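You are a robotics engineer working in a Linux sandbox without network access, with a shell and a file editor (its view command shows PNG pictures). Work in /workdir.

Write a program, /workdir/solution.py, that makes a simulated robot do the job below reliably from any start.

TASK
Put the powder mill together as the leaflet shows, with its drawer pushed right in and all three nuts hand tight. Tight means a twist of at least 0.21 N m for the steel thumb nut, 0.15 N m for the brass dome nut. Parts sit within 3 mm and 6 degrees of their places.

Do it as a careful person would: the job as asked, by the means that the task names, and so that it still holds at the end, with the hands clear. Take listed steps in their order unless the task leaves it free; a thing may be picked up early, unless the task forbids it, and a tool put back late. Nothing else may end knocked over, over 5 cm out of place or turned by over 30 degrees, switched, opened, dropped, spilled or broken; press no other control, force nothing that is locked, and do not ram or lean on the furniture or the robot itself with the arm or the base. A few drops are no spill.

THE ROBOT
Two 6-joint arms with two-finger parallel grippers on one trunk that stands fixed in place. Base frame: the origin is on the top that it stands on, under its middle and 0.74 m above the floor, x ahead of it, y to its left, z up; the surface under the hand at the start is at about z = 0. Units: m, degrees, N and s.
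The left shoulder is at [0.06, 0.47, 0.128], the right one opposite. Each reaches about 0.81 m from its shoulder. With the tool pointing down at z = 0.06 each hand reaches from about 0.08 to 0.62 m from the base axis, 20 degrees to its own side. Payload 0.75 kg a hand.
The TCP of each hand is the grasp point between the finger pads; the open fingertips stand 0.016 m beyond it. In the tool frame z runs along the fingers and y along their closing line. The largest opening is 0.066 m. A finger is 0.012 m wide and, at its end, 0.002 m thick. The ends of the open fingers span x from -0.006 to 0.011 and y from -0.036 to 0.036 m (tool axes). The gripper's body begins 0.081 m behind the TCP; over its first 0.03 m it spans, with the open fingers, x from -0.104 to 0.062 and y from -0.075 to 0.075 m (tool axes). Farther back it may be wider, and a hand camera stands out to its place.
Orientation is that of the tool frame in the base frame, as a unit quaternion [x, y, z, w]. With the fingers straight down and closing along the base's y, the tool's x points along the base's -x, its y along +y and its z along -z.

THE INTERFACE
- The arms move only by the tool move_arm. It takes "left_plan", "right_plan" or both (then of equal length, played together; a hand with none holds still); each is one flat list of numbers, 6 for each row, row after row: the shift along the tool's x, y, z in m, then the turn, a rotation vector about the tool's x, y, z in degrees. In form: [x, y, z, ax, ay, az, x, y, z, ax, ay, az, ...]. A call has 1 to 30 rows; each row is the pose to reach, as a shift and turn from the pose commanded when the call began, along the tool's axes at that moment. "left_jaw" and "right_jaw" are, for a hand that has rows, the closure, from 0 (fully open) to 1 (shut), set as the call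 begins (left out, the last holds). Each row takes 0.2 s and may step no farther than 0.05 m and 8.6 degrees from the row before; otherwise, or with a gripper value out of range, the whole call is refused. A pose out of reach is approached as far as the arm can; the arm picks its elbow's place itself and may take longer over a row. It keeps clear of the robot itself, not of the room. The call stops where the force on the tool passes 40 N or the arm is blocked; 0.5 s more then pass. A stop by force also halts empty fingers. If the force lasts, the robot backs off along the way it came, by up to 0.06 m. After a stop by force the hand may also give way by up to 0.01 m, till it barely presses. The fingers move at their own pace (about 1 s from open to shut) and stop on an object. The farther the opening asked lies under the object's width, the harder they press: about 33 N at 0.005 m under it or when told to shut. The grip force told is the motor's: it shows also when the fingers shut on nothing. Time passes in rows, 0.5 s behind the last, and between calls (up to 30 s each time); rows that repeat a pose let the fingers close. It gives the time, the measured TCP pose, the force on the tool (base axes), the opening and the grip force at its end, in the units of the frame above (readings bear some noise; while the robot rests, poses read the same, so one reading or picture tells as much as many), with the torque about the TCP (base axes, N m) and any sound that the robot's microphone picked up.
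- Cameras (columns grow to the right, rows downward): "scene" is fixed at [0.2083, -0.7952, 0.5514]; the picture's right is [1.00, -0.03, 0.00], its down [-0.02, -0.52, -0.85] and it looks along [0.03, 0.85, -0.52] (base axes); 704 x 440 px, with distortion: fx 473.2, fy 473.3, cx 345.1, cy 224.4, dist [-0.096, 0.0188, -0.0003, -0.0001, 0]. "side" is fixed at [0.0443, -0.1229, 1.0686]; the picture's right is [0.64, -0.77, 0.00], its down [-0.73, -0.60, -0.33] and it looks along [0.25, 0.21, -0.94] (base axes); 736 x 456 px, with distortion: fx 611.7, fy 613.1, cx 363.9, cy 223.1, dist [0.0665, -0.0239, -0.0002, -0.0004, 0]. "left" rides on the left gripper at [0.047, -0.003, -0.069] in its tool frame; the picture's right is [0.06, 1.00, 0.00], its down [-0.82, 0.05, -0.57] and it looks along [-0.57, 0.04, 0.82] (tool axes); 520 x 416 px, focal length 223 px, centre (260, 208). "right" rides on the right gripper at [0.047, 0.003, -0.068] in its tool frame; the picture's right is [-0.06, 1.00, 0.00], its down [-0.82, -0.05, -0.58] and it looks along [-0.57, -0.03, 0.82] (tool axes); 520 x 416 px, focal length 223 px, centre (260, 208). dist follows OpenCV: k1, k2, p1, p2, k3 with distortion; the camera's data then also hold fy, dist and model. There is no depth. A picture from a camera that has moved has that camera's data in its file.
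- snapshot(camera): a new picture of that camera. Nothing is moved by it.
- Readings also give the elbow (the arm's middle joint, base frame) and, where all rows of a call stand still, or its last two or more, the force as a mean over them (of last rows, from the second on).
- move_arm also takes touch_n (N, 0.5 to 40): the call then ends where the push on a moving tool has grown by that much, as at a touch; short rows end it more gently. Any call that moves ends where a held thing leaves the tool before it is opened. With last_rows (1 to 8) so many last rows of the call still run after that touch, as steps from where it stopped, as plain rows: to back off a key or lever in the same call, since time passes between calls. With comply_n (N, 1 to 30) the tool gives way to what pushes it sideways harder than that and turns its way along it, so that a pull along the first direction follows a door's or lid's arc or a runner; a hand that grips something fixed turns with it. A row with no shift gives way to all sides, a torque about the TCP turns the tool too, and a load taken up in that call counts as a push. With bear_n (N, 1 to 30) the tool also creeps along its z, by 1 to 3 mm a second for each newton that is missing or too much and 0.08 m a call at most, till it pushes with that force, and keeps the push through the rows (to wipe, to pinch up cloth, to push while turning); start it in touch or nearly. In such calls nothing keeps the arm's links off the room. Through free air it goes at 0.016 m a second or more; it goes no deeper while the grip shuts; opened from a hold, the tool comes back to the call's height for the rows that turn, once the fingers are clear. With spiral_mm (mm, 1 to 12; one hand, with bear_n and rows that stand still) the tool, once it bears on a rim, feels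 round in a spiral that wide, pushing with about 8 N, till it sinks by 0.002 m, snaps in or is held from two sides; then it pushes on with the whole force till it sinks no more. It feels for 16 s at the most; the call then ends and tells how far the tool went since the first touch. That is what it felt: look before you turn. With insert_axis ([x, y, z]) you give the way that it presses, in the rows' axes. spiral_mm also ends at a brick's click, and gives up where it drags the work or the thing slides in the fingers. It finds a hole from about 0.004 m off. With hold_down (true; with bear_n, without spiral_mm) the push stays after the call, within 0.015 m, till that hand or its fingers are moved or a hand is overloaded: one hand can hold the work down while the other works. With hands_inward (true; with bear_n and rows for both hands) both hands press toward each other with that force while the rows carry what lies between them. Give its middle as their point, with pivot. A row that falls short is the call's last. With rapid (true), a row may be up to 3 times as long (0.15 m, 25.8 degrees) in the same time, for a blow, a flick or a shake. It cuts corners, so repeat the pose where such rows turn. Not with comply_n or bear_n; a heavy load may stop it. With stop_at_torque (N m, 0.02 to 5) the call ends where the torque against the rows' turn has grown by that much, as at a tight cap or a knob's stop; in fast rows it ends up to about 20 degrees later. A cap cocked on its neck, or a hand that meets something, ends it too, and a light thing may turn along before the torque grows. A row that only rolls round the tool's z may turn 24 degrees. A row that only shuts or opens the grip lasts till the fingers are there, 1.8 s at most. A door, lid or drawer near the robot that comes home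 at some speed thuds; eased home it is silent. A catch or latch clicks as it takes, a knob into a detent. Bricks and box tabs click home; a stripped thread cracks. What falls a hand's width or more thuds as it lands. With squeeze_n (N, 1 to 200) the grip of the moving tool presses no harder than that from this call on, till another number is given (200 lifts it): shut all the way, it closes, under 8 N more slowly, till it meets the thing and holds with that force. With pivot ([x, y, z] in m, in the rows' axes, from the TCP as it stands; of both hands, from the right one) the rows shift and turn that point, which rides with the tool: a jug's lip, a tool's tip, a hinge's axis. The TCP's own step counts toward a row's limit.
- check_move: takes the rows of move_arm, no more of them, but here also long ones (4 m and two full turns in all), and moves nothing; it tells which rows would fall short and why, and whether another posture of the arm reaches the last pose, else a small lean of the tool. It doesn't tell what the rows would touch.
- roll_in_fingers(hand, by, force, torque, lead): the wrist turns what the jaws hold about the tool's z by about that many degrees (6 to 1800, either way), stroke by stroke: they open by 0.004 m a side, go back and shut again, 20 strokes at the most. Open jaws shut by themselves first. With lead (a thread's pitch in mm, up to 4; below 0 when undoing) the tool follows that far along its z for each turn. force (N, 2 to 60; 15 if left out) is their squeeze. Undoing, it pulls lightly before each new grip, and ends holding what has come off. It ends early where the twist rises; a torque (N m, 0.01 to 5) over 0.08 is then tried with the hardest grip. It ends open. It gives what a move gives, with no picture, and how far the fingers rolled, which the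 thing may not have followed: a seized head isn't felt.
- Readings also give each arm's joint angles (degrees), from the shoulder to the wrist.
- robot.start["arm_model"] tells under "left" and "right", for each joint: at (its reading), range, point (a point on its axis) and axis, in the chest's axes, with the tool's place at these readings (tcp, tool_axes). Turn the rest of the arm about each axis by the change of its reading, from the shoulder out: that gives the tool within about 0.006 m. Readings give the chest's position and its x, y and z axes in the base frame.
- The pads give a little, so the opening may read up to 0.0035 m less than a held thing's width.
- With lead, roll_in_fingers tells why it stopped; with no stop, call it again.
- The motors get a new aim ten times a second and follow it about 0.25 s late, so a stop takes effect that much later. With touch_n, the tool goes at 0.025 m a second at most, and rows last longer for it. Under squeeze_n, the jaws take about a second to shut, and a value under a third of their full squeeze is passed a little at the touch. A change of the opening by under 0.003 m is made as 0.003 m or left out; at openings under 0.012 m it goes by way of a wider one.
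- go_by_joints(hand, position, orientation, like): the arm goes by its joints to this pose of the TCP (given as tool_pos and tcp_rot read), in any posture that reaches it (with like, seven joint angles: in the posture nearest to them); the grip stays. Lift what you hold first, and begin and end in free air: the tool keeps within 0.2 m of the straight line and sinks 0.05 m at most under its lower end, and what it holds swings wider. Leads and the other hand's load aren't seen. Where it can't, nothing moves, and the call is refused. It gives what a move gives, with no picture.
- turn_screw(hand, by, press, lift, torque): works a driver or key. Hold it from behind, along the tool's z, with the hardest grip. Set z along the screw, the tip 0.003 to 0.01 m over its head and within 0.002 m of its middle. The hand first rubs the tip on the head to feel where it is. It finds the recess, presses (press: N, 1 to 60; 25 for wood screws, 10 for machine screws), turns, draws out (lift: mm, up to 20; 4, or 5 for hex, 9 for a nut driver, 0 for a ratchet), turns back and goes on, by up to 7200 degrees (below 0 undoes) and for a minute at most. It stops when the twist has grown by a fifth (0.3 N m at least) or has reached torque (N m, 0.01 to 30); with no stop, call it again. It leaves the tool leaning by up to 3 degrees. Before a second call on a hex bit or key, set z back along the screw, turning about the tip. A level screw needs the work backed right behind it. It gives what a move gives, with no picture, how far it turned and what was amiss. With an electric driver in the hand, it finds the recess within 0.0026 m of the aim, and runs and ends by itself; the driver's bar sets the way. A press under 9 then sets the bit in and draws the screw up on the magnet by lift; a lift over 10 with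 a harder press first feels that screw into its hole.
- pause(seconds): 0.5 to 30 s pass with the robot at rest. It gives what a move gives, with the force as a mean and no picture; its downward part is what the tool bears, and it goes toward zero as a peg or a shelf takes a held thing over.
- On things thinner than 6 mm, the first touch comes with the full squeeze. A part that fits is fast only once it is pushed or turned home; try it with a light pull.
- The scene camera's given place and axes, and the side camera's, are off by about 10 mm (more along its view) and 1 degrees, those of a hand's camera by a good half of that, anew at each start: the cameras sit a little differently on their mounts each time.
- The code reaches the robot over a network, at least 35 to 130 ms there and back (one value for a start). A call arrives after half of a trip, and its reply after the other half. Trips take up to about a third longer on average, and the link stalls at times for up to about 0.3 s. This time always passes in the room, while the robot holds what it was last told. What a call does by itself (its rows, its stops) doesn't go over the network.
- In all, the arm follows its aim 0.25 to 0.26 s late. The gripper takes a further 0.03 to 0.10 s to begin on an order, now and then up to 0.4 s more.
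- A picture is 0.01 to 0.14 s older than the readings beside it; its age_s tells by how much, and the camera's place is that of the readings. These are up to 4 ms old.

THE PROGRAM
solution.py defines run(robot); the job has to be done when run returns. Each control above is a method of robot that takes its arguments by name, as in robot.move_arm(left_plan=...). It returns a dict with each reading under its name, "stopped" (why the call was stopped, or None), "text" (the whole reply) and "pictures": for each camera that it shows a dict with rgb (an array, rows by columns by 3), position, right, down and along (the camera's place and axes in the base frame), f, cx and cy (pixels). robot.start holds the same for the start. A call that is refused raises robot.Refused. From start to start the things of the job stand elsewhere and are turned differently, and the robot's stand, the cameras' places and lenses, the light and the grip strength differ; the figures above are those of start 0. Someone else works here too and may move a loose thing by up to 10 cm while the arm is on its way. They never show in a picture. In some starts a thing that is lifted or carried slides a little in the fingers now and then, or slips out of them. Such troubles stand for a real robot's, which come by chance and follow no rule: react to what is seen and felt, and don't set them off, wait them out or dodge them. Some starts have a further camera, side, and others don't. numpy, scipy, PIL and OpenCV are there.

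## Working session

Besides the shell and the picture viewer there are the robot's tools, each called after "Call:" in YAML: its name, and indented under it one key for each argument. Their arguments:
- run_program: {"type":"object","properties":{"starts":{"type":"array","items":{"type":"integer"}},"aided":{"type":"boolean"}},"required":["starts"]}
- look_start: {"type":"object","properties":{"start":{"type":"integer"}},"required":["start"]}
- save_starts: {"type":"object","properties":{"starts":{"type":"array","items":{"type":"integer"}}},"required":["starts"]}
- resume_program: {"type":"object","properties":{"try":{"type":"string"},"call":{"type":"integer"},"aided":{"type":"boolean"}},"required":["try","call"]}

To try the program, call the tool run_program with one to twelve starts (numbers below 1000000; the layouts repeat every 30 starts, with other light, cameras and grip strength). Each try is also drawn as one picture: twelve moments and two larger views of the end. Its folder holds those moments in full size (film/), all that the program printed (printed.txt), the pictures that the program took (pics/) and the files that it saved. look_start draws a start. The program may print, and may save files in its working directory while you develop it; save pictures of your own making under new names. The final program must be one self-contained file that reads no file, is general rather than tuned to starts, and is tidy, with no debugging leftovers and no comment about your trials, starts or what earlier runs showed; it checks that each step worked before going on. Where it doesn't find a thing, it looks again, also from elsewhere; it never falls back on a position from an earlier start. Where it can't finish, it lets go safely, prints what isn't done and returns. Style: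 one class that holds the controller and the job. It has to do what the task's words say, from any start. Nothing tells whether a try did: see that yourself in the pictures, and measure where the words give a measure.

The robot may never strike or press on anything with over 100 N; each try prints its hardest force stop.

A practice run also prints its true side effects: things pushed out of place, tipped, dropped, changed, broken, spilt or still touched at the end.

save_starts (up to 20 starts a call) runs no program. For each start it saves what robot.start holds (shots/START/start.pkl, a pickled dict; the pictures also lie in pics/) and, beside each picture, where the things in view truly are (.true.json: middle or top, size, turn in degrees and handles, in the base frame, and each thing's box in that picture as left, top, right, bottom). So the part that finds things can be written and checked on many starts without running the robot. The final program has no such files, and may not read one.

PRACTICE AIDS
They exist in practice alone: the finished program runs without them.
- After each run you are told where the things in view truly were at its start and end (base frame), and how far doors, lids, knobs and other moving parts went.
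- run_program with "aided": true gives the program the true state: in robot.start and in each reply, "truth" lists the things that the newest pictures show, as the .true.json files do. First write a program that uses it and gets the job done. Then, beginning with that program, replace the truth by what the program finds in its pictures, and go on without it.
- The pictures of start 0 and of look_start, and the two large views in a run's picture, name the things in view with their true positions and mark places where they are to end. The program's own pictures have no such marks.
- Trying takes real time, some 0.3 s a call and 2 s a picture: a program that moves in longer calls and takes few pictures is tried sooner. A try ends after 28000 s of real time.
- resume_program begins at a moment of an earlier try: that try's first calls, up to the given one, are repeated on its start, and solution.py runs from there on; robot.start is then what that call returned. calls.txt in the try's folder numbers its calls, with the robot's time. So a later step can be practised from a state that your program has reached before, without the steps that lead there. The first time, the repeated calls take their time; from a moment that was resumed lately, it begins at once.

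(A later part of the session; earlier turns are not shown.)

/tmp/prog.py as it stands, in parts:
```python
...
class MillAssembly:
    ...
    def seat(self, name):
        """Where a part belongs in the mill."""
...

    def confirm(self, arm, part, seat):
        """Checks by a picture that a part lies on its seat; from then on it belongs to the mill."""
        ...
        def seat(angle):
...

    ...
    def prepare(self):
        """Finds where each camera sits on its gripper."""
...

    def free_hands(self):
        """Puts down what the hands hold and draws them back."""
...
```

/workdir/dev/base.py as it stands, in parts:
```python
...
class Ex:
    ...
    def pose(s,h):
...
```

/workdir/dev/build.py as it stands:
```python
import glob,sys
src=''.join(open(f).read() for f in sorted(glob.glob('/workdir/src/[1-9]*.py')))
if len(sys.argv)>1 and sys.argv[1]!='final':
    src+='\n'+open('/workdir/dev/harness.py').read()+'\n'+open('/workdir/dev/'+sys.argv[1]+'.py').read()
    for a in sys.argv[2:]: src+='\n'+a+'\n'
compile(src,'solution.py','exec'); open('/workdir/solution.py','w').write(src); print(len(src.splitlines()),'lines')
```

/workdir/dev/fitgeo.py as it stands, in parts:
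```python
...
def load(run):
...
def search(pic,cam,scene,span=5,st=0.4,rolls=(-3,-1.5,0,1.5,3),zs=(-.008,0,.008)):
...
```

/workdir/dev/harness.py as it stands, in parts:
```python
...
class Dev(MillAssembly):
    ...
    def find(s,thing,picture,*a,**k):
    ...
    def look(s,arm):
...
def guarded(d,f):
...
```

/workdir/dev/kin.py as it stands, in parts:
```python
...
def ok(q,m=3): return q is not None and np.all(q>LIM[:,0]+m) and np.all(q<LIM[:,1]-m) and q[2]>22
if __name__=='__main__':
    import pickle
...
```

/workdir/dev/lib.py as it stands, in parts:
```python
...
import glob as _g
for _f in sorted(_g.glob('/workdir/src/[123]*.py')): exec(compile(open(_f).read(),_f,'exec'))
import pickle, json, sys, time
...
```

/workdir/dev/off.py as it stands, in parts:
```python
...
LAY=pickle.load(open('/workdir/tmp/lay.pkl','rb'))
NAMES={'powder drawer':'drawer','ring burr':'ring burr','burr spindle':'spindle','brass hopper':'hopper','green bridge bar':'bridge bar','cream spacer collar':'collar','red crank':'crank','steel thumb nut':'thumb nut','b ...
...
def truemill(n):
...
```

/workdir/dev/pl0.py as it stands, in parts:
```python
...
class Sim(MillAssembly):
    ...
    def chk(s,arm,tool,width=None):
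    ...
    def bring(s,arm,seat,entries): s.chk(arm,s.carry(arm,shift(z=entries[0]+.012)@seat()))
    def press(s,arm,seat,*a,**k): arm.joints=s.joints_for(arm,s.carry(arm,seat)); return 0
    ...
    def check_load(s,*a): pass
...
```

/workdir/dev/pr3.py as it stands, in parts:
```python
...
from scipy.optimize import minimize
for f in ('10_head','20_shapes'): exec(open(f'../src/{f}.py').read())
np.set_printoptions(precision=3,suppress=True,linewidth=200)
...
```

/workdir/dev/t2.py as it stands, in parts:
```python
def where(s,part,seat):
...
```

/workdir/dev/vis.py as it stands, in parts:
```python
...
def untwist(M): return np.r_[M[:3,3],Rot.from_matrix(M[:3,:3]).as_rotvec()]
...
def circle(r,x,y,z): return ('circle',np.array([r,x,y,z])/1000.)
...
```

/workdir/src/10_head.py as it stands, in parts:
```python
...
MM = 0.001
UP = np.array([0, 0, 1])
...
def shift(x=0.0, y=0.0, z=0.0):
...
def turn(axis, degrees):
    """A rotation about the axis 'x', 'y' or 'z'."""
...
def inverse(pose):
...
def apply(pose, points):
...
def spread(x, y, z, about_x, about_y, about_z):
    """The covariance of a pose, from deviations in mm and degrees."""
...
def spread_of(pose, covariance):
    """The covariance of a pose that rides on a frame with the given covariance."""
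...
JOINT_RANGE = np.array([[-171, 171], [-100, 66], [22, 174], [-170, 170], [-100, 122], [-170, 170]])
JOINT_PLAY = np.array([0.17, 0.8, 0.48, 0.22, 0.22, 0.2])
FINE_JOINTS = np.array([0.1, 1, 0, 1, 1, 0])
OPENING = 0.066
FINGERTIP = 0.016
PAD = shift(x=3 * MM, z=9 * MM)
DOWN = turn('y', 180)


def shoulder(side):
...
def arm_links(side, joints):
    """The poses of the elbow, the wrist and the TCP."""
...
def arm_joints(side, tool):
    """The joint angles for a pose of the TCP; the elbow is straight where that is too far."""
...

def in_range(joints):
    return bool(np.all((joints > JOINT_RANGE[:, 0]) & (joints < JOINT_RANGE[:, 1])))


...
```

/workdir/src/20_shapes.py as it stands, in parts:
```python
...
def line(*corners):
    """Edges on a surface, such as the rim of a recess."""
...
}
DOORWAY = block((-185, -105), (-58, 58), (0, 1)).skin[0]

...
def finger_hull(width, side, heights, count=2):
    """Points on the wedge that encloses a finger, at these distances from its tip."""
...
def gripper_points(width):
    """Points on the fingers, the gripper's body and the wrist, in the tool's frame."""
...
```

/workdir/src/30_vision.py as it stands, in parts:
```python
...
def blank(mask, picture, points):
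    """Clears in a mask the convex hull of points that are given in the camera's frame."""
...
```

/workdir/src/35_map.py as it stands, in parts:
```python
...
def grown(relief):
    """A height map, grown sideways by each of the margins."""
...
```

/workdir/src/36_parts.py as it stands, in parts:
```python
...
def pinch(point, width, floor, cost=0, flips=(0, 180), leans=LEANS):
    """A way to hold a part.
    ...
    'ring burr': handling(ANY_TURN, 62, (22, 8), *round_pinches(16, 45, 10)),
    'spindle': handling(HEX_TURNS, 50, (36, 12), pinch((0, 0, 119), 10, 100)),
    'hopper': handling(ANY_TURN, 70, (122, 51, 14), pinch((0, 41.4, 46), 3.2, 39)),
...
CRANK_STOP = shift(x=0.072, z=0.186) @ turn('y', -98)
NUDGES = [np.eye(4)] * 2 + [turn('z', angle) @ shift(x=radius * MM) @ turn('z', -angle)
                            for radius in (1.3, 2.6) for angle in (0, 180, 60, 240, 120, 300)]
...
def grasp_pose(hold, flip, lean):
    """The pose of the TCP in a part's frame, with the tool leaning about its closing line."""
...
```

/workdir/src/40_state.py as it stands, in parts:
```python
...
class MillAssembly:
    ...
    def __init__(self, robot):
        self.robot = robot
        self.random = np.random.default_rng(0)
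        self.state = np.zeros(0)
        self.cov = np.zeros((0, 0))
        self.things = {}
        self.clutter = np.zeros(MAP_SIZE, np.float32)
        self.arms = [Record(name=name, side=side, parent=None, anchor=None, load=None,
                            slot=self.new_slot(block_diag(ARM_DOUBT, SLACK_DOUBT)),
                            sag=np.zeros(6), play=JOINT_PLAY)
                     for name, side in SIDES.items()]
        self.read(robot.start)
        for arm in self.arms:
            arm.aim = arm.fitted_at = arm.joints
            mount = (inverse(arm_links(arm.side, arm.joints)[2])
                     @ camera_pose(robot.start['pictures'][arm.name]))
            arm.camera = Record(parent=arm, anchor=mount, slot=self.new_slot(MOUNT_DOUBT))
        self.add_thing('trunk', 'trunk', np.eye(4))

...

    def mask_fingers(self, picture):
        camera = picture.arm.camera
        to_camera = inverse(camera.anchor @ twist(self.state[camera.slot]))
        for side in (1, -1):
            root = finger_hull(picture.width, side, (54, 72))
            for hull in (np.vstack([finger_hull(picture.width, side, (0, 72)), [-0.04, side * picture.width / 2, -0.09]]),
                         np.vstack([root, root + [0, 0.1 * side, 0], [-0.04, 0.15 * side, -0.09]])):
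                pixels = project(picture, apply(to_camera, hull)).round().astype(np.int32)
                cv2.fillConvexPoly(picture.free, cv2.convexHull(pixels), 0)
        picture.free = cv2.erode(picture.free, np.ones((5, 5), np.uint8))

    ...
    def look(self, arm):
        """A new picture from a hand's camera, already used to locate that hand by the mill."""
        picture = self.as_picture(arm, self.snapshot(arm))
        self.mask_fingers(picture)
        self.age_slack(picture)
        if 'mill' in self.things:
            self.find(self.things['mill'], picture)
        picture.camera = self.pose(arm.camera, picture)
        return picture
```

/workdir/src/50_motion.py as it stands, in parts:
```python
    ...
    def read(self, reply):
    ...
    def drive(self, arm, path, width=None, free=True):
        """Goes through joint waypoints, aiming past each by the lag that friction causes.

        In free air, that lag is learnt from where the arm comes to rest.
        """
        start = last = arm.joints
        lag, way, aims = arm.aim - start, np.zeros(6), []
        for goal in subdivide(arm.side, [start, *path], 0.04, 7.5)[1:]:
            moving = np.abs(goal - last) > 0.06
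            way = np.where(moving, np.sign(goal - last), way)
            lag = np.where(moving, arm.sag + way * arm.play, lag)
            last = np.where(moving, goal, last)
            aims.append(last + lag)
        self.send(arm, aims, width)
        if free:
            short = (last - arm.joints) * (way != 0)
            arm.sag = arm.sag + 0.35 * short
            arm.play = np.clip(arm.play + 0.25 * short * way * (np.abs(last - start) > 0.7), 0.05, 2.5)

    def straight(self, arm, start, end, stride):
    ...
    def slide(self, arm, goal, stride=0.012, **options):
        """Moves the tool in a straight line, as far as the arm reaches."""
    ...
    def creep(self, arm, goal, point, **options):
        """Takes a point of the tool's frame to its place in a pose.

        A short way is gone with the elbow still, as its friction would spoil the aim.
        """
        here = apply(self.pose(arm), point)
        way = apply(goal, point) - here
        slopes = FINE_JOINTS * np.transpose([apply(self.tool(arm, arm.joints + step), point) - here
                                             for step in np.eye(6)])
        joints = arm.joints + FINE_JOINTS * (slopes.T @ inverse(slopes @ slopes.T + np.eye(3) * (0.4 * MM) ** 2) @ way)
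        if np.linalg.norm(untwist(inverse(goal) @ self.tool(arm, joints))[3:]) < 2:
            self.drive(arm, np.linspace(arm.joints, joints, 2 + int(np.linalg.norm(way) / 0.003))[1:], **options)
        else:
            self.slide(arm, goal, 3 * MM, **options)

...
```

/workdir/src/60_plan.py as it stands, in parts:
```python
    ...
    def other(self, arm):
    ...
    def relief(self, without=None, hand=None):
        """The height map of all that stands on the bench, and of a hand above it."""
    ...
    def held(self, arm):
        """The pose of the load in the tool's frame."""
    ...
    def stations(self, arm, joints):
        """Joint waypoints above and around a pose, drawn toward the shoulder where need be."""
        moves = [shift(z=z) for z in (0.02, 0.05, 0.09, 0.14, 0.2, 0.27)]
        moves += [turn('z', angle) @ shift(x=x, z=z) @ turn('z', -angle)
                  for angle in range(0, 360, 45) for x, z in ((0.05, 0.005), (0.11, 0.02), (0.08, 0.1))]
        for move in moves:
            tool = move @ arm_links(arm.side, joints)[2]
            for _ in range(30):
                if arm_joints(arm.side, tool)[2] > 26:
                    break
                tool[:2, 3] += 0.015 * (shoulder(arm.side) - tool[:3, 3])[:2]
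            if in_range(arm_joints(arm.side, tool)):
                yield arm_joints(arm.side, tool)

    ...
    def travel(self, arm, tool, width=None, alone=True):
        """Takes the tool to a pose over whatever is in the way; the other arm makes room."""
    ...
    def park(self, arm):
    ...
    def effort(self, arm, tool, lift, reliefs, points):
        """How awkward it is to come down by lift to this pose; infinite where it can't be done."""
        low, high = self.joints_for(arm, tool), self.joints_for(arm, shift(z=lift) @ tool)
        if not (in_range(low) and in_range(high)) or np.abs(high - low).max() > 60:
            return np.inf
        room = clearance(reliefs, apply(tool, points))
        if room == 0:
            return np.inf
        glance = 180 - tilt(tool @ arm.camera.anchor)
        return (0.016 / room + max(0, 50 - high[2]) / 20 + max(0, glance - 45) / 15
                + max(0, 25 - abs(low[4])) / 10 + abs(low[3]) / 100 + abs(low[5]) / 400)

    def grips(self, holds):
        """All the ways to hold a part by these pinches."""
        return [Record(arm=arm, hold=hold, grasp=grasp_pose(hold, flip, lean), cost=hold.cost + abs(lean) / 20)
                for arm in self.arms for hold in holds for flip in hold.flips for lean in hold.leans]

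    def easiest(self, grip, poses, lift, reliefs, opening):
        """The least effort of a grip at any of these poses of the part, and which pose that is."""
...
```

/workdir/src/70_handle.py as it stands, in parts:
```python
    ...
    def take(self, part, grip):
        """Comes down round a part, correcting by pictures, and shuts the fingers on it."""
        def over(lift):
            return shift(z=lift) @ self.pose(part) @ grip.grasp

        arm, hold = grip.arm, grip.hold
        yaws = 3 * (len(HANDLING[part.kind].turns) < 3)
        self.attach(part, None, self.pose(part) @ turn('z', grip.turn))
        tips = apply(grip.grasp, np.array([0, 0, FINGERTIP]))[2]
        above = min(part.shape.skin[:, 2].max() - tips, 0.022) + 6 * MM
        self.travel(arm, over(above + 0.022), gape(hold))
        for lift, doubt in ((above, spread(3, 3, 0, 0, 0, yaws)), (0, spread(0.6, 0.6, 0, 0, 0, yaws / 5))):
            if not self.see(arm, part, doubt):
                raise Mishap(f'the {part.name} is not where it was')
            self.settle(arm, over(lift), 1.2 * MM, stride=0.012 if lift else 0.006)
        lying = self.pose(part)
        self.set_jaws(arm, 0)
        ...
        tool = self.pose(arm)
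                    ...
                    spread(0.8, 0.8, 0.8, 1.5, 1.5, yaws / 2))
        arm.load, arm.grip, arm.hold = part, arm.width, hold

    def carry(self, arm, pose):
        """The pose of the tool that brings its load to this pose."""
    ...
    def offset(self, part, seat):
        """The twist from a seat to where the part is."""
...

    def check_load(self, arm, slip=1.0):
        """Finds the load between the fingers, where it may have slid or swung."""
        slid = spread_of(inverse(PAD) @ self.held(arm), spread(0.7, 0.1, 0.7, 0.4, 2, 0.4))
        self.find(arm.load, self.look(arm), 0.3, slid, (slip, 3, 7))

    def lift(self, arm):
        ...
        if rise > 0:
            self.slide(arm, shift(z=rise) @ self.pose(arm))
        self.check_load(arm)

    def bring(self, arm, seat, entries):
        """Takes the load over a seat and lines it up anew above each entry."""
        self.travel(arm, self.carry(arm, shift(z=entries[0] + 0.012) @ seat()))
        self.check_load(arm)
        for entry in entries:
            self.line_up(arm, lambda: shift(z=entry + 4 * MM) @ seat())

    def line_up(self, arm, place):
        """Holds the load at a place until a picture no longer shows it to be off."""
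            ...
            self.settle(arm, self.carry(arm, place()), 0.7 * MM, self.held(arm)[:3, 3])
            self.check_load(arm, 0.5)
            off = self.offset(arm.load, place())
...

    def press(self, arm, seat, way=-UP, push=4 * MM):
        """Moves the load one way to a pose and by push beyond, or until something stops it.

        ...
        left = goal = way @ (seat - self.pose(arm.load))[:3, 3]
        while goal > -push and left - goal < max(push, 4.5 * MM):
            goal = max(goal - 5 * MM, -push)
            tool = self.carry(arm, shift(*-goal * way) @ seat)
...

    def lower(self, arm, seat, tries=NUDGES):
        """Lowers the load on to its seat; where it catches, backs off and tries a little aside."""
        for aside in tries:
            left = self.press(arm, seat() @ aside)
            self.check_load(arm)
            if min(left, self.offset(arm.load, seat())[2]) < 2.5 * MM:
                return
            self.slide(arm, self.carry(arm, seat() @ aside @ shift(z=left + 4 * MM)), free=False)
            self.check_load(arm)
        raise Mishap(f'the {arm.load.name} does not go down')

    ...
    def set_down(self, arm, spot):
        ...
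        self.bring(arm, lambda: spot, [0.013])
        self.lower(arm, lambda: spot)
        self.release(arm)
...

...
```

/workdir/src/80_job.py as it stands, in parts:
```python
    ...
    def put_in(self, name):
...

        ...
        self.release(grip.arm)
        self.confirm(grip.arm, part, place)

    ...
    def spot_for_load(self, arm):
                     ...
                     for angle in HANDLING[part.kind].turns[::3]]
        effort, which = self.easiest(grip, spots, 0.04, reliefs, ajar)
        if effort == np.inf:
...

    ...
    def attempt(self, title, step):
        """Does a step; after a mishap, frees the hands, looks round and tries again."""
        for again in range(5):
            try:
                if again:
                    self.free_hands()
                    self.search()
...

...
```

```bash
cd /workdir; cp -r src tmp/src_025; cat > dev/fix3.py <<'E'
import re
def sub(f,a,b,n=1):
    p='/workdir/src/'+f+'.py'; s=open(p).read(); assert s.count(a)>=1 and (n==0 or s.count(a)==n),(f,a,s.count(a)); open(p,'w').write(s.replace(a,b))
if __name__=='__main__':
  sub('10_head','JOINT_PLAY = np.array([0.17, 0.8, 0.48, 0.22, 0.22, 0.2])\n','''JOINT_LAG = np.array([[-0.2, -1.95, -0.7, -0.22, -0.27, -0.2], [0.2, -0.2, 0.05, 0.22, 0.12, 0.2]])
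LAG_CHANGE = np.array([[0.2, 0.9, 0.4, 0.25, 0.3, 0.2], [0.2, 0.35, 0.35, 0.25, 0.3, 0.2]])
''')
  sub('10_head','PAD = shift(x=3 * MM, z=9 * MM)\n','PAD = shift(x=3 * MM, z=9 * MM)\nPALM = np.array([-0.009, 0, -0.079])\n')
  sub('10_head','''def in_range(joints):
    return bool(np.all((joints > JOINT_RANGE[:, 0]) & (joints < JOINT_RANGE[:, 1])))
''','''def reachable(side, joints):
    """Whether the joints are in their ranges and keep the palm off the trunk and the arm's foot."""
    if np.any((joints < JOINT_RANGE[:, 0]) | (joints > JOINT_RANGE[:, 1])):
        return False
    body = np.array([[0, 0, 0.098], [*shoulder(side)[:2], 0.036]])
    return all(np.linalg.norm(apply(arm_links(side, joints)[2], PALM) - body, axis=1) > [0.125, 0.205])


def joints_toward(place_of, joints, goal, shares, slack):
    """Joint angles that take place_of(joints) close to a goal nearby, each turning by its share."""
    here = place_of(joints)
    slopes = np.transpose([place_of(joints + step) - here for step in np.diag(shares)])
    return joints + shares * (slopes.T @ inverse(slopes @ slopes.T + np.eye(3) * slack ** 2) @ (goal - here))
''')
  sub('40_state',"sag=np.zeros(6), play=JOINT_PLAY)","lag=JOINT_LAG, watcher=None)")
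  sub('40_state','''        picture.free = cv2.erode(picture.free''','''        other = self.other(picture.arm)
        to_camera = inverse(self.pose(camera, picture)) @ self.pose(other, picture)
        for hull in [*(finger_hull(other.width, side, (0, 95)) for side in (1, -1)), GRIPPER_BODY]:
            blank(picture.free, picture, apply(to_camera, hull))
        picture.free = cv2.erode(picture.free''')
  sub('40_state','def mask_fingers(self, picture):\n','def mask_hands(self, picture):\n        """Blanks in a picture the fingers beside its camera, and the other hand."""\n')
  sub('40_state','self.mask_fingers(','self.mask_hands(')
  sub('20_shapes',"DOORWAY = ","GRIPPER_BODY = np.array(list(itertools.product((-104, 62), (-75, 75), (-135, -76)))) * MM\nDOORWAY = ")
  sub('50_motion','''        for arm in self.arms:
            tool = shift(*reply[arm.name + '_tool_pos'])
            tool[:3, :3] = Rotation.from_quat(reply[arm.name + '_tcp_rot']).as_matrix()
            arm.joints = arm_joints(arm.side, tool)
''','''        """Takes in a reply; the TCP's position refines the joint angles, which are rounded."""
        for arm in self.arms:
            arm.joints = joints_toward(
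                lambda joints: arm_links(arm.side, joints)[2][:3, 3], np.delete(reply[arm.name + '_joint angles'], 2),
                reply[arm.name + '_tool_pos'], np.full(6, 0.03), 0.12 * MM)
''')
  sub('50_motion',"arm.sag + way * arm.play, lag)","np.where(way < 0, *arm.lag), lag)")
  sub('50_motion','''            short = (last - arm.joints) * (way != 0)
            arm.sag = arm.sag + 0.35 * short
            arm.play = np.clip(arm.play + 0.25 * short * way * (np.abs(last - start) > 0.7), 0.05, 2.5)
''','''            short = (last - arm.joints) * [way < 0, way > 0]
            arm.lag = np.clip(arm.lag + 0.45 * short, JOINT_LAG - LAG_CHANGE, JOINT_LAG + LAG_CHANGE)
''')
  sub('50_motion','''        here = apply(self.pose(arm), point)
        way = apply(goal, point) - here
        slopes = FINE_JOINTS * np.transpose([apply(self.tool(arm, arm.joints + step), point) - here
                                             for step in np.eye(6)])
        joints = arm.joints + FINE_JOINTS * (slopes.T @ inverse(slopes @ slopes.T + np.eye(3) * (0.4 * MM) ** 2) @ way)
''','''        way = apply(goal, point) - apply(self.pose(arm), point)
        joints = joints_toward(lambda joints: apply(self.tool(arm, joints), point), arm.joints,
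                               apply(goal, point), FINE_JOINTS, 0.4 * MM)
''')
  sub('50_motion',"arm.sag","arm.lag.mean(0)",2)
  sub('60_plan',"if in_range(arm_joints(arm.side, tool)):","if reachable(arm.side, arm_joints(arm.side, tool)):")
  sub('60_plan',"if not (in_range(low) and in_range(high)) or np.abs(high - low).max() > 60:","if np.abs(high - low).max() > 60 or not (reachable(arm.side, high) and reachable(arm.side, low)):")
  sub('60_plan','''        """All the ways to hold a part by these pinches."""
        return [Record(arm=arm, hold=hold, grasp=grasp_pose(hold, flip, lean), cost=hold.cost + abs(lean) / 20)
''','''        """All the ways to hold a part by these pinches; after mishaps, chance has a say in their cost."""
        return [Record(arm=arm, hold=hold, grasp=grasp_pose(hold, flip, lean),
                       cost=hold.cost + abs(lean) / 20 + self.random.uniform(0, max(0, self.mishaps - 1)))
''')
  sub('40_state',"        self.things = {}\n","        self.things = {}\n        self.mishaps = 0\n")
  sub('80_job','''        for again in range(5):
            try:
                if again:
''','''        for self.mishaps in range(5):
            try:
                if self.mishaps:
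''')
  sub('36_parts',"pinch((0, 0, 119), 10, 100)","pinch((0, 0, 119), 10, 113)")
  sub('36_parts',"NUDGES = ","LOOKOUT = shift(x=0.16, z=0.2) @ turn('y', -95)\nNUDGES = ")
  sub('70_handle','''    def check_load(self, arm, slip=1.0):
        """Finds the load between the fingers, where it may have slid or swung."""
        slid = spread_of(inverse(PAD) @ self.held(arm), spread(0.7, 0.1, 0.7, 0.4, 2, 0.4))
        self.find(arm.load, self.look(arm), 0.3, slid, (slip, 3, 7))
''','''    def check_load(self, arm):
        """Finds the load between the fingers, where it may have slid or swung."""
        slid = spread_of(inverse(PAD) @ self.held(arm), spread(0.7, 0.1, 0.7, 0.4, 2, 0.4))
        if arm.watcher and self.find(arm.load, self.look(arm.watcher), 0.4, slid, (0.5, 2, 7)):
            self.find(arm.load, self.look(arm), 0.4)
        else:
            self.find(arm.load, self.look(arm), 0.3, slid, (0.5, 2, 7))

    def post_watcher(self, arm):
        """Brings the other hand's camera to where it sees the load swing, if it can get there."""
        watcher, reliefs = self.other(arm), grown(self.relief(hand=arm))
        posts = [shift(*self.pose(arm.load)[:2, 3]) @ turn('z', watcher.side * angle) @ LOOKOUT
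                 for angle in range(50, 170, 10)]
        costs = [self.effort(watcher, post, 0, reliefs, gripper_points(OPENING))
                 - 4 * abs(post[:3, 2] @ self.pose(arm)[:3, 1]) for post in posts]
        if min(costs) < np.inf:
            self.travel(watcher, posts[np.argmin(costs)], OPENING, alone=False)
            arm.watcher = watcher
''')
  sub('70_handle','''            self.slide(arm, shift(z=rise) @ self.pose(arm))
        self.check_load(arm)
''','''            self.slide(arm, shift(z=rise) @ self.pose(arm))
        if part.kind != 'spindle':
            self.check_load(arm)
''')
  sub('70_handle','''0.012) @ seat()))
        self.check_load(arm)
''','''0.012) @ seat()))
        arm.watcher = None
        if arm.load.kind == 'spindle':
            self.post_watcher(arm)
        self.check_load(arm)
''')
  sub('70_handle',"self.check_load(arm, 0.5)","self.check_load(arm)")
  sub('70_handle',"arm.load, arm.grip, arm.hold = part, arm.width, hold","arm.load, arm.grip, arm.hold, arm.watcher = part, arm.width, hold, None")
  sub('70_handle',"way=-UP, push=4 * MM","way=-UP, push=5 * MM")
  sub('70_handle',"max(push, 4.5 * MM):\n            goal = max(goal - 5 * MM, -push)","max(push, 5.5 * MM):\n            goal = max(goal - 4 * MM, -push)")
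  sub('70_handle','''    def lower(self, arm, seat, tries=NUDGES):
        """Lowers the load on to its seat; where it catches, backs off and tries a little aside."""
        for aside in tries:
            left = self.press(arm, seat() @ aside)
            self.check_load(arm)
            if min(left, self.offset(arm.load, seat())[2]) < 2.5 * MM:
                return
            self.slide(arm, self.carry(arm, seat() @ aside @ shift(z=left + 4 * MM)), free=False)
            self.check_load(arm)
''','''    def lower(self, arm, seat, tries=NUDGES, near=2.5 * MM):
        """Lowers the load on to its seat; where it catches, backs off and tries a little aside."""
        left = None
        for aside in tries:
            if left is not None:
                self.slide(arm, shift(z=4 * MM) @ self.pose(arm), free=False)
                self.check_load(arm)
                self.line_up(arm, lambda: seat() @ aside @ shift(z=left + 4 * MM))
            left = self.press(arm, seat() @ aside)
            self.check_load(arm)
            left = min(left, self.offset(arm.load, seat())[2])
            if left < near:
                return
''')
  sub('70_handle',"self.lower(arm, lambda: spot)","self.lower(arm, lambda: spot, near=8 * MM)")
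  sub('80_job',"self.confirm(grip.arm, part, place)","self.confirm(grip.arm.watcher or grip.arm, part, place)")
  sub('80_job',"self.easiest(grip, spots, 0.04, reliefs, ajar)","self.easiest(grip, shift(z=5 * MM) @ spots, 0.04, reliefs, ajar)")
E
cd dev; python fix3.py; sed -i "s/,'\\\\n   sag',a.sag,'play',a.play)/,'lag',a.lag)/" harness.py; grep -n "sag\|mask_fingers\|in_range" *.py ../src/*.py | grep -v "^fix\|^t[0-9]\.py\|^base" | cut -c1-160; cat pl0.py
```

```text
off.py:30:    for p in pics: s.mask_fingers(p)
pl0.py:26:            s.block_crank(s.other(arm)); o=s.other(arm); s.log.append('' if in_range(o.joints) else f'!STOP{o.joints}')
pl0.py:27:            s.slide(o,s.pose(o)@shift(z=-.1)); s.log.append('' if in_range(o.joints) else f'!BACK{o.joints}'); s.slide(arm,shift(z=.03)@T)
t13.py:11:            if not in_range(q): continue
"""offline check of the planning on true layouts"""
from off import *
import copy
class Sim(MillAssembly):
    def take(s,part,grip):
        s.log.append(f'{part.name[:2]}{part.name[-1] if "thumb" in part.name else ""}:{grip.arm.name[0]}{grip.cost:.1f}+{grip.take:.1f}+{grip.put:.1f}')
        s.attach(part,None,s.pose(part)@turn('z',grip.turn),FIXED); s.chk(grip.arm,shift(z=.045)@s.pose(part)@grip.grasp,gape(grip.hold))
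        a=grip.arm; a.joints=s.joints_for(a,s.pose(part)@grip.grasp); s.attach(part,a,s.pose(part),FIXED); a.load=part; a.hold=grip.hold; a.width=grip.hold.width
    def chk(s,arm,tool,width=None):
        try: s.travel(arm,tool,width)
        except Mishap as m: s.log.append('!ROUTE'); arm.joints=s.joints_for(arm,tool)
    def drive(s,arm,path,width=None,free=True):
        arm.joints=arm.aim=path[-1]; arm.width=arm.width if width is None else width
    def set_jaws(s,arm,w): arm.width=w
    def bring(s,arm,seat,entries): s.chk(arm,s.carry(arm,shift(z=entries[0]+.012)@seat()))
    def press(s,arm,seat,*a,**k): arm.joints=s.joints_for(arm,s.carry(arm,seat)); return 0
    def point_crank(s): s.reach_nut('dome nut',0)
    def check_load(s,*a): pass
    def see(s,*a): return True
    def look(s,*a): pass
    def move_on_bench(s,part,r): s.log.append(f'[RELAY {r.cost:.1f} {r.spot[0,3]:.2f},{r.spot[1,3]:.2f}'); super().move_on_bench(part,r); s.log.append(']')
    def tighten(s,name):
        arm=min(s.arms,key=lambda arm: np.linalg.norm(s.seat(name)[:3,3]-shoulder(arm.side))); T=s.over_nut(arm,name,.007)
        s.chk(arm,shift(z=.022)@T,.036); s.log.append(f'T{arm.name[0]}{180-tilt(T):.0f}')
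        if name=='dome nut':
            s.block_crank(s.other(arm)); o=s.other(arm); s.log.append('' if in_range(o.joints) else f'!STOP{o.joints}')
            s.slide(o,s.pose(o)@shift(z=-.1)); s.log.append('' if in_range(o.joints) else f'!BACK{o.joints}'); s.slide(arm,shift(z=.03)@T)
base,_=load(120,Sim)
for n in (list(map(int,sys.argv[2:])) or range(int(sys.argv[1]),30,2)):
    s=copy.deepcopy(base); s.state[:]=0; s.log=[]; t0=time.time(); M=truemill(n)
    s.add_thing('mill','mill',M,FIXED); s.add_thing('stand','stand',M@shift(.04,.275),FIXED); s.add_thing('spindle','spindle',M@shift(.04,.275,.0075)@turn('z',90),FIXED)
    s.add_thing('leaflet 2','leaflet',M@shift(.238,.71),FIXED); s.add_thing('leaflet 1','leaflet',M@shift(.283,.02),FIXED); k=0
    for t in LAY[n]:
        if t['name']=='mill leaflet': s.add_thing('leaflet 1','leaflet',shift(*t['centre'][:2])@turn('z',t['yaw']+90),FIXED)
        elif t['name'] in NAMES:
            name=NAMES[t['name']]
            if name=='thumb nut': k+=1; name+=f' {k}'
            if name!='spindle': s.add_thing(name,kind_of(name),truepose(t),FIXED)
        elif 'leaflet' not in t['name']:
            P=apply(shift(*t['centre'][:2])@turn('z',t['yaw']),block((-t['size'][0]*500,t['size'][0]*500),(-t['size'][1]*500,t['size'][1]*500),(0,1)).skin[0]); s.clutter[cells(P)]=.05
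    for title,step in s.steps()[2:]:
        try: step()
        except Exception as m: s.log.append(f'!!{title}: {m!r}'); break
    print(n,*s.log,f'{time.time()-t0:.0f}s',flush=True)
```

```bash
cd /workdir/dev; python - <<'E'
from fix3 import sub
sub('80_job','''        for self.mishaps in range(5):
            try:
                if self.mishaps:
                    self.free_hands()
                    self.search()
                step()
                return True
            except (Mishap, self.robot.Refused) as mishap:
                print(f'{title}: {mishap}')
''','''        self.mishaps = 0
        while self.mishaps < 6:
            try:
                if self.mishaps:
                    self.free_hands()
                    self.search()
                step()
                return True
            except (Mishap, self.robot.Refused) as mishap:
                print(f'{title}: {mishap}')
                self.mishaps += 1
''')
E
sed -i 's/mask_fingers/mask_hands/' off.py; sed -i 's/in_range(o.joints)/reachable(o.side,o.joints)/' pl0.py
python - <<'E'
s=open('pl0.py').read()
s=s.replace("    def bring(s,arm,seat,entries): s.chk(arm,s.carry(arm,shift(z=entries[0]+.012)@seat()))\n","""    def bring(s,arm,seat,entries):
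        s.chk(arm,s.carry(arm,shift(z=entries[0]+.012)@seat())); arm.watcher=None
        if arm.load.kind=='spindle':
            s.post_watcher(arm); w=arm.watcher
            s.log.append(f'W{np.round(w.joints)} {abs(s.pose(w)[:3,2]@s.pose(arm)[:3,1]):.2f}' if w else '!NOWATCH')
""")
open('pl0.py','w').write(s)
E
cat off.py; nproc; (python pl0.py 0 > ../tmp/p0.txt 2>&1 & python pl0.py 1 > ../tmp/p1.txt 2>&1; wait); cat ../tmp/p0.txt ../tmp/p1.txt | grep -o "^[0-9]* \|sp:[^h]*\|![^ ]*" | tr '\n' ' ' | sed 's/ \([0-9]*\)  sp/\n\1 sp/g'
```

```text
"""offline access to the whole program"""
import glob as _g
exec(compile(''.join(open(_f).read() for _f in sorted(_g.glob('/workdir/src/[1-9]*.py'))),'prog','exec'))
open('/tmp/prog.py','w').write(''.join(open(_f).read() for _f in sorted(_g.glob('/workdir/src/[1-9]*.py'))))
import pickle, json, sys, time
from PIL import Image
from lib import tile,dots
np.set_printoptions(linewidth=200,suppress=True,precision=2)
U=np.array([1000,1000,1000,1,1,1.])
LAY=pickle.load(open('/workdir/tmp/lay.pkl','rb'))
NAMES={'powder drawer':'drawer','ring burr':'ring burr','burr spindle':'spindle','brass hopper':'hopper','green bridge bar':'bridge bar','cream spacer collar':'collar','red crank':'crank','steel thumb nut':'thumb nut','brass dome nut':'dome nut'}
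def truepose(t):
    k=NAMES[t['name']]; x,y=t['centre'][:2]; z=t['foot_top_z'][0]; yaw=t['yaw']
    if k=='drawer': return shift(x,y,z)@turn('z',yaw+90)@shift(x=.0087)
    if k=='crank': return shift(x,y,z)@turn('z',yaw)@shift(x=-.0367)
    return shift(x,y,z)@turn('z',yaw)
def truemill(n):
    t=[t for t in LAY[n%30] if t['name']=='burr spindle'][0]
    return shift(*t['centre'][:2])@turn('z',t['yaw']+90)@shift(-.04,-.275)
STARTS=[120,135,140,142,148,129,143,123,141,149,138,130,144,132]
def load(n,cls=None):
    d=pickle.load(open(_g.glob(f'/workdir/runs/*_start{n}/survey.pkl')[-1],'rb'))
    st=dict(d['start']); st['pictures']={r['arm']:r['shot'] for r in d['rec'][:2]}
    s=(cls or MillAssembly)(Record(start=st)); pics=[]
    for r in d['rec']:
        a=[a for a in s.arms if a.name==r['arm']][0]
        for b in s.arms: b.joints=r['joints'][b.name]
        a.width=r['width']; pics.append(s.as_picture(a,r['shot']))
    for p in pics[:2]: assert s.calibrate_mount(p)
    for p in pics: s.mask_hands(p)
    return s,pics
2
0  sp:l0.5+0.7+0.8 W[  95.    7.  125. -104.   68.  -46.] 0.99 
2 sp:l1.5+0.9+1.8 W[104. -14. 150. -99.  75. -43.] 0.99 
4 sp:l0.5+0.7+1.6 W[102.  11. 119. -92.  80. -50.] 0.99 
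6 sp:l2.0+1.0+1.2 W[110.  -1. 136. -86.  87. -45.] 0.98 
8 sp:l0.5+0.8+0.8 W[  99.    7.  125. -100.   71.  -47.] 0.99 
10 sp:l1.0+1.4+2.2 W[109.   4. 130. -87.  86. -47.] 1.00 
12 sp:l0.5+0.7+2.0 W[101.  10. 121. -92.  80. -49.] 0.99 
14 sp:l2.0+1.0+1.2 W[108.  -2. 137. -88.  85. -45.] 0.98 
16 sp:l0.5+0.8+1.2 W[  96.    5.  128. -103.   69.  -46.] 0.99 
18 sp:l2.0+1.1+1.9 W[ 12.  29.  90.  77. 103.  59.] 0.85 
20 sp:r0.5+1.2+0.9 W[ 52.  30.  88. 115.  43.  53.] 0.97 
22 sp:l0.5+0.8+1.3 W[103.   2. 131. -99.  74. -46.] 1.00 
24 sp:r1.5+1.9+1.2 W[37. 34. 80. 92. 73. 66.] 0.86 
26 sp:r2.0+1.3+1.2 W[36. 37. 76. 92. 73. 68.] 0.85 
28 sp:l0.5+0.8+1.1 W[105.   3. 131. -97.  76. -46.] 0.98  !!put
1 sp:l0.5+0.7+1.6 W[101.  11. 119. -92.  80. -50.] 0.99 
3 sp:l0.5+0.8+0.8 W[106.   6. 127. -96.  76. -47.] 0.97 
5 sp:l2.5+1.3+1.3 W[  98.  -22.  157. -103.   71.  -44.] 0.99 
7 sp:l0.5+0.8+0.8 W[  99.    9.  123. -101.   71.  -48.] 0.99 
9 sp:l0.5+0.8+0.8 W[105.   4. 129. -96.  76. -47.] 0.98 
11 sp:l0.5+0.8+1.6 W[109.  10. 121. -87.  86. -49.] 0.99 
13 sp:l1.0+1.4+1.9 W[110.   5. 128. -87.  86. -47.] 1.00 
15 sp:r1.5+1.3+1.2 W[38. 37. 75. 92. 71. 68.] 0.89 
17 sp:l2.0+1.0+1.2 W[  97.   -8.  144. -104.   70.  -43.] 0.99 
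19 sp:l0.5+0.8+0.7 W[101.   8. 123. -99.  73. -48.] 0.99 
21 sp:l1.5+0.7+1.6 W[ 18.   4. 129.  99.  73.  46.] 1.00 
23 sp:l1.5+0.8+1.8 W[ 13.  16. 112.  82.  92.  52.] 0.80  !ROUTE
25 sp:l1.5+0.8+1.8 W[ 15.  28.  92.  78. 100.  59.] 0.87 
27 sp:l0.5+0.7+1.2 W[ 98.  14. 115. -93.  78. -51.] 0.98 
29 sp:r1.5+1.4+1.2 W[37. 36. 77. 92. 72. 67.] 0.88  
```

```bash
cd /workdir/dev; grep -h "!" ../tmp/p0.txt ../tmp/p1.txt; cat plf.py; python - <<'E'
from off import *
for n in (28,23):
  print(n,truemill(n)[:2,3])
  for t in LAY[n]: print('  ',t['name'],t['centre'],t['size'],t['yaw'])
E
```

```text
28 [RELAY 2.0 0.14,-0.12 th1:r0.0+0.8+0.0 ] dr:l0.0+1.1+1.4 dr:r1.5+3.1+3.9 ri:l0.0+0.7+4.0 sp:l0.5+0.8+1.1 W[105.   3. 131. -97.  76. -46.] 0.98 ho:l2.0+1.2+2.6 br:r0.5+0.9+2.1 th1:l0.5+1.4+1.6 th2:r0.0+0.9+2.0 Tl0 Tr0 co:r0.5+0.7+2.0 cr:r1.0+4.5+2.5 !!put in the dome nut: Mishap('there is no way to take the dome nut') 14s
23 dr:l0.0+0.7+1.4 dr:r1.1+4.5+2.5 ri:l0.0+0.7+5.5 sp:l1.5+0.8+1.8 W[ 13.  16. 112.  82.  92.  52.] 0.80 ho:l2.5+1.3+2.0 [RELAY 17.7 0.18,-0.24 br:l9.0+2.8+16.7 !ROUTE ] br:r0.0+0.9+2.1 th1:r0.5+0.9+2.0 th2:r0.0+0.7+1.2 Tl0 Tr0 co:r0.0+0.8+2.1 cr:r0.0+0.9+2.0 do:r0.0+0.7+2.1 Tr0   23s
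import sys,re
for l in sys.stdin:
    o=[];inr=False
    for w in l.split():
        m=re.match(r'(\w+):([lr])([\d.]+)\+([\d.inf]+)\+([\d.inf]+)',w)
        if w.startswith('[RELAY'): inr=True; o.append('['); continue
        if inr and not m and w[0]!='!' and w!=']': continue
        if m and not inr and sum(map(float,m.groups()[2:]))<7: continue
        if m and inr: w=w.rsplit('+',1)[0]
        if w==']': inr=False
        if w[0]=='T' and w[-1]=='0': continue
        o.append(w)
    print(*o)
28 [ 0.3  -0.01]
   powder drawer [0.202, 0.163, 0.017] [0.056, 0.107, 0.033] -176.0
   ring burr [0.216, 0.28, 0.011] [0.046, 0.046, 0.022] 5.0
   burr spindle [0.384, 0.255, 0.078] [0.024, 0.024, 0.141] -100.0
   brass hopper [0.353, 0.16, 0.027] [0.086, 0.086, 0.054] -177.0
   green bridge bar [0.094, -0.22, 0.006] [0.134, 0.022, 0.012] 100.0
   cream spacer collar [0.232, -0.364, 0.009] [0.024, 0.023, 0.018] -15.0
   red crank [0.329, -0.158, 0.022] [0.096, 0.024, 0.044] -94.0
   steel thumb nut [0.121, -0.019, 0.007] [0.028, 0.028, 0.014] -101.0
   steel thumb nut [0.256, -0.189, 0.007] [0.028, 0.028, 0.014] 32.0
   brass dome nut [0.148, -0.371, 0.011] [0.025, 0.025, 0.022] -140.0
   mill leaflet [0.507, -0.072, 0.133] [0.42, 0.193, 0.265] -101.0
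   red spring clip [0.306, 0.442, 0.016] [0.016, 0.052, 0.032] -93.0
   red spring clip [0.4, 0.425, 0.016] [0.016, 0.052, 0.032] -105.0
23 [ 0.3  -0.05]
   powder drawer [0.151, 0.01, 0.017] [0.056, 0.107, 0.033] 17.0
   ring burr [0.089, 0.194, 0.011] [0.046, 0.046, 0.022] 95.0
   burr spindle [0.357, 0.227, 0.078] [0.024, 0.024, 0.141] -93.0
   brass hopper [0.366, 0.122, 0.027] [0.086, 0.086, 0.054] -94.0
   green bridge bar [0.386, -0.013, 0.006] [0.134, 0.022, 0.012] 100.0
   cream spacer collar [0.143, -0.118, 0.009] [0.024, 0.023, 0.018] -45.0
   red crank [0.42, -0.305, 0.022] [0.096, 0.024, 0.044] -70.0
   steel thumb nut [0.285, -0.246, 0.007] [0.028, 0.028, 0.014] -20.0
   steel thumb nut [0.264, -0.358, 0.007] [0.028, 0.028, 0.014] 147.0
   brass dome nut [0.256, -0.43, 0.011] [0.025, 0.025, 0.022] 60.0
   pale mould half [0.315, 0.489, 0.023] [0.17, 0.02, 0.046] 2.0
   red spring clip [0.255, 0.402, 0.016] [0.016, 0.052, 0.032] -86.0
   red spring clip [0.35, 0.397, 0.016] [0.016, 0.052, 0.032] -98.0
   mould leaflet [0.576, 0.652, 0.133] [0.42, 0.193, 0.265] -93.0
   mill leaflet [0.582, -0.059, 0.133] [0.42, 0.193, 0.265] -93.0
```

```bash
cd /workdir/dev; cat > t14.py <<'E'
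def job(s):
    rng=np.random.default_rng(int(abs(s.arms[0].joints).sum()*1000)); C=[]
    s.prepare()
    for a in s.arms: s.park(a)
    for a in s.arms:
        for k in range(700):
            if k%4: c=shoulder(a.side)[:2]; r=rng.uniform(.09,.2); an=-a.side*rng.uniform(0,90)
            else: c=np.zeros(2); r=rng.uniform(.07,.16); an=a.side*rng.uniform(-40,80)
            T=shift(*(c+r*np.array([np.cos(np.radians(an)),np.sin(np.radians(an))])),rng.uniform(.01,.07))@turn('z',rng.uniform(0,360))@turn('y',rng.uniform(-55,55))@DOWN
            q=arm_joints(a.side,T)
            if np.any((q < JOINT_RANGE[:, 0]) | (q > JOINT_RANGE[:, 1])): continue
            path=np.linspace(a.aim,q,5)[1:]; back=inverse(arm_links(a.side,a.aim)[2]); rows=[untwist(back@arm_links(a.side,p)[2]) for p in path]
            for i in range(1,4):
                v=rows[i][3:]; w=v*(1-360/np.linalg.norm(v))
                if np.linalg.norm(w-rows[i-1][3:])<np.linalg.norm(v-rows[i-1][3:]): rows[i][3:]=w
            try: rep=s.robot.r.check_move(**{a.name+'_plan':np.ravel(rows).tolist()})
            except s.robot.Refused as e: rep={'text':'REFUSED '+str(e)}
            C.append((a.side,q,T,rep['text']))
    pickle.dump(C,open('probe.pkl','wb'))
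def run(robot): guarded(Dev(robot),job)
E
python build.py t14; python - <<'E'
from off import *
print(sorted((round(min(np.linalg.norm(np.array(t['centre'][:2])-shoulder(s)[:2]) for s in (1,-1)),3),n,t['name'][-8:]) for n in range(30) for t in LAY[n] if t['name'] in NAMES)[:14])
print(sorted((round(np.linalg.norm(np.array(t['centre'][:2])),3),n,t['name'][-8:]) for n in range(30) for t in LAY[n] if t['name'] in NAMES)[:10])
E
```

```text
1888 lines
[(np.float64(0.132), 28, 'dome nut'), (np.float64(0.15), 9, 'dome nut'), (np.float64(0.166), 1, 'ing burr'), (np.float64(0.168), 13, 'r collar'), (np.float64(0.171), 0, 'ing burr'), (np.float64(0.172), 22, 'ed crank'), (np.float64(0.182), 22, 's hopper'), (np.float64(0.187), 10, 'dome nut'), (np.float64(0.19), 9, 's hopper'), (np.float64(0.194), 3, 'idge bar'), (np.float64(0.197), 15, 'idge bar'), (np.float64(0.199), 26, 'idge bar'), (np.float64(0.2), 8, 'idge bar'), (np.float64(0.2), 23, 'dome nut')]
[(np.float64(0.107), 21, 'r collar'), (np.float64(0.115), 7, 'humb nut'), (np.float64(0.119), 13, 'ed crank'), (np.float64(0.12), 22, 'ing burr'), (np.float64(0.122), 28, 'humb nut'), (np.float64(0.135), 22, 'idge bar'), (np.float64(0.137), 2, 'r drawer'), (np.float64(0.141), 24, 'ing burr'), (np.float64(0.143), 10, 'idge bar'), (np.float64(0.148), 3, 'r collar')]
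```

Call:
run_program:
  starts: [30,31]

```text
start 30: the program ran to its end; ended at 70 s after 1212 calls; force stops 0; side effects: none; picture: runs/027_start30/film.png
truly, at the start (base frame, m): powder drawer middle [0.161, 0.164, 0.017], turned -67.0 degrees; ring burr middle [0.215, 0.397, 0.011], turned -87.0 degrees; burr spindle middle [0.369, 0.305, 0.078], turned -87.0 degrees; brass hopper middle [0.49, 0.28, 0.027], turned 84.0 degrees; green bridge bar middle [0.398, -0.161, 0.006], turned -102.0 degrees; cream spacer collar middle [0.322, -0.353, 0.009], turned -107.0 degrees; red crank middle [0.315, 0.138, 0.022], turned -165.0 degrees; steel thumb nut middle [0.305, -0.085, 0.007], turned 132.0 degrees; steel thumb nut middle [0.228, -0.226, 0.007], turned -22.0 degrees; brass dome nut middle [0.351, -0.272, 0.011], turned 101.0 degrees; mill leaflet middle [0.573, -0.001, 0.133], turned -89.0 degrees; red spring clip middle [0.25, 0.469, 0.016], turned -80.0 degrees; red spring clip middle [0.345, 0.474, 0.016], turned -92.0 degrees
truly, at the end (base frame, m): powder drawer middle [0.161, 0.164, 0.017], turned -67.0 degrees; ring burr middle [0.215, 0.397, 0.011], turned -87.0 degrees; burr spindle middle [0.369, 0.305, 0.078], turned -87.0 degrees; brass hopper middle [0.49, 0.28, 0.027], turned 84.0 degrees; green bridge bar middle [0.398, -0.161, 0.006], turned -102.0 degrees; cream spacer collar middle [0.322, -0.353, 0.009], turned -107.0 degrees; red crank middle [0.315, 0.138, 0.022], turned -165.0 degrees; steel thumb nut middle [0.305, -0.085, 0.007], turned 132.0 degrees; steel thumb nut middle [0.228, -0.226, 0.007], turned -22.0 degrees; brass dome nut middle [0.351, -0.272, 0.011], turned 101.0 degrees;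 red spring clip middle [0.25, 0.469, 0.016], turned -80.0 degrees; red spring clip middle [0.345, 0.474, 0.016], turned -92.0 degrees; pale mould half middle [0.301, 0.561, 0.023], turned 8.0 degrees; mould leaflet middle [0.544, 0.749, 0.133], turned -87.0 degrees
calls 6 steps 0 wall 171 cpu 3 {'go_by_joints': (2, 1), 'snapshot': (2, 1), 'move_arm': (2, 3)}

start 31: the program ran to its end; ended at 85 s after 1231 calls; force stops 0; side effects: none; picture: runs/027_start31/film.png
truly, at the start (base frame, m): powder drawer middle [0.23, 0.203, 0.017], turned -166.0 degrees; ring burr middle [0.147, 0.329, 0.011], turned -178.0 degrees; burr spindle middle [0.391, 0.265, 0.078], turned -94.0 degrees; brass hopper middle [0.403, 0.132, 0.027], turned -104.0 degrees; green bridge bar middle [0.408, -0.153, 0.006], turned 67.0 degrees; cream spacer collar middle [0.439, -0.301, 0.009], turned -155.0 degrees; red crank middle [0.157, 0.042, 0.022], turned -139.0 degrees; steel thumb nut middle [0.164, -0.071, 0.007], turned 82.0 degrees; steel thumb nut middle [0.248, -0.172, 0.007], turned -59.0 degrees; brass dome nut middle [0.472, -0.151, 0.011], turned -82.0 degrees; mill leaflet middle [0.61, -0.105, 0.133], turned -94.0 degrees; red spring clip middle [0.293, 0.442, 0.016], turned -87.0 degrees; red spring clip middle [0.388, 0.436, 0.016], turned -99.0 degrees; pale mould half middle [0.355, 0.528, 0.023], turned 1.0 degrees
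truly, at the end (base frame, m): powder drawer middle [0.23, 0.203, 0.017], turned -166.0 degrees; ring burr middle [0.147, 0.329, 0.011], turned -178.0 degrees; burr spindle middle [0.391, 0.265, 0.078], turned -94.0 degrees; brass hopper middle [0.403, 0.132, 0.027], turned -104.0 degrees; green bridge bar middle [0.408, -0.153, 0.006], turned 67.0 degrees; cream spacer collar middle [0.439, -0.301, 0.009], turned -155.0 degrees; red crank middle [0.157, 0.042, 0.022], turned -139.0 degrees; steel thumb nut middle [0.164, -0.071, 0.007], turned 82.0 degrees; steel thumb nut middle [0.248, -0.172, 0.007], turned -59.0 degrees; brass dome nut middle [0.472, -0.151, 0.011], turned -82.0 degrees; red spring clip middle [0.293, 0.442, 0.016], turned -87.0 degrees; pale mould half middle [0.355, 0.528, 0.023], turned 1.0 degrees; red spring clip middle [0.388, 0.436, 0.016], turned -99.0 degrees; mould leaflet middle [0.619, 0.686, 0.133], turned -94.0 degrees
calls 6 steps 0 wall 182 cpu 3 {'go_by_joints': (2, 1), 'snapshot': (2, 1), 'move_arm': (2, 3)}
```

```bash
cd /workdir/dev; cat > pr4.py <<'E'
import pickle,numpy as np,re,collections,sys,cv2,glob
from scipy.optimize import minimize
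for f in ('10_head','20_shapes'): exec(open(f'../src/{f}.py').read())
np.set_printoptions(precision=3,suppress=True,linewidth=200)
C=[c for f in glob.glob('../runs/02[67]_start*/probe.pkl') for c in pickle.load(open(f,'rb'))]
print(collections.Counter(('end' in c[3],'body' in c[3]) for f in glob.glob('../runs/027_start*/probe.pkl') for c in pickle.load(open(f,'rb'))))
C=[c for c in C if 'at its end' not in c[3] and ('every' in c[3] or 'no clear posture' in c[3])]
D=[c for c in C if c[2][1,3]*c[0]>.18 and c[2][2,3]<.08]; y=np.array(['body' in c[3] for c in D]); T=np.array([c[2] for c in D]); cen=np.array([shoulder(c[0])*[1,1,0] for c in D])
im=np.full((900,1600,3),255,np.uint8)
rad=T[:,:3,3]-cen; rad[:,2]=0; r=np.linalg.norm(rad,axis=1); rad/=r[:,None]
lean=np.degrees(np.arcsin(-(T[:,:3,2]*rad).sum(1))); ang=np.degrees(np.arctan2((T[:,:3,1]*rad).sum(1),(T[:,:3,0]*rad).sum(1)))
az=np.abs(np.degrees(np.arctan2(rad[:,1],rad[:,0])))
for k in range(len(D)):
  for row,p in enumerate((int(abs(ang[k])/45.01),int(min(az[k],89)/22.5))):
    o=np.array([p*400+200,440+row*450])
    if r[k]<.22: cv2.circle(im,tuple((o+[lean[k]*3.3,-(r[k]-.08)*3000]).astype(int)),3,(0,0,255) if y[k] else (200,150,100),-1)
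    for v in (.1,.13,.16,.19): cv2.line(im,tuple((o+[-190,-(v-.08)*3000]).astype(int)),tuple((o+[190,-(v-.08)*3000]).astype(int)),(0,0,0))
    cv2.line(im,tuple(o),tuple(o-[0,420]),(0,0,0))
cv2.imwrite('../tmp/a.png',im)
E
python pr4.py
```

```text
Counter({(False, True): 1459, (False, False): 972})
```

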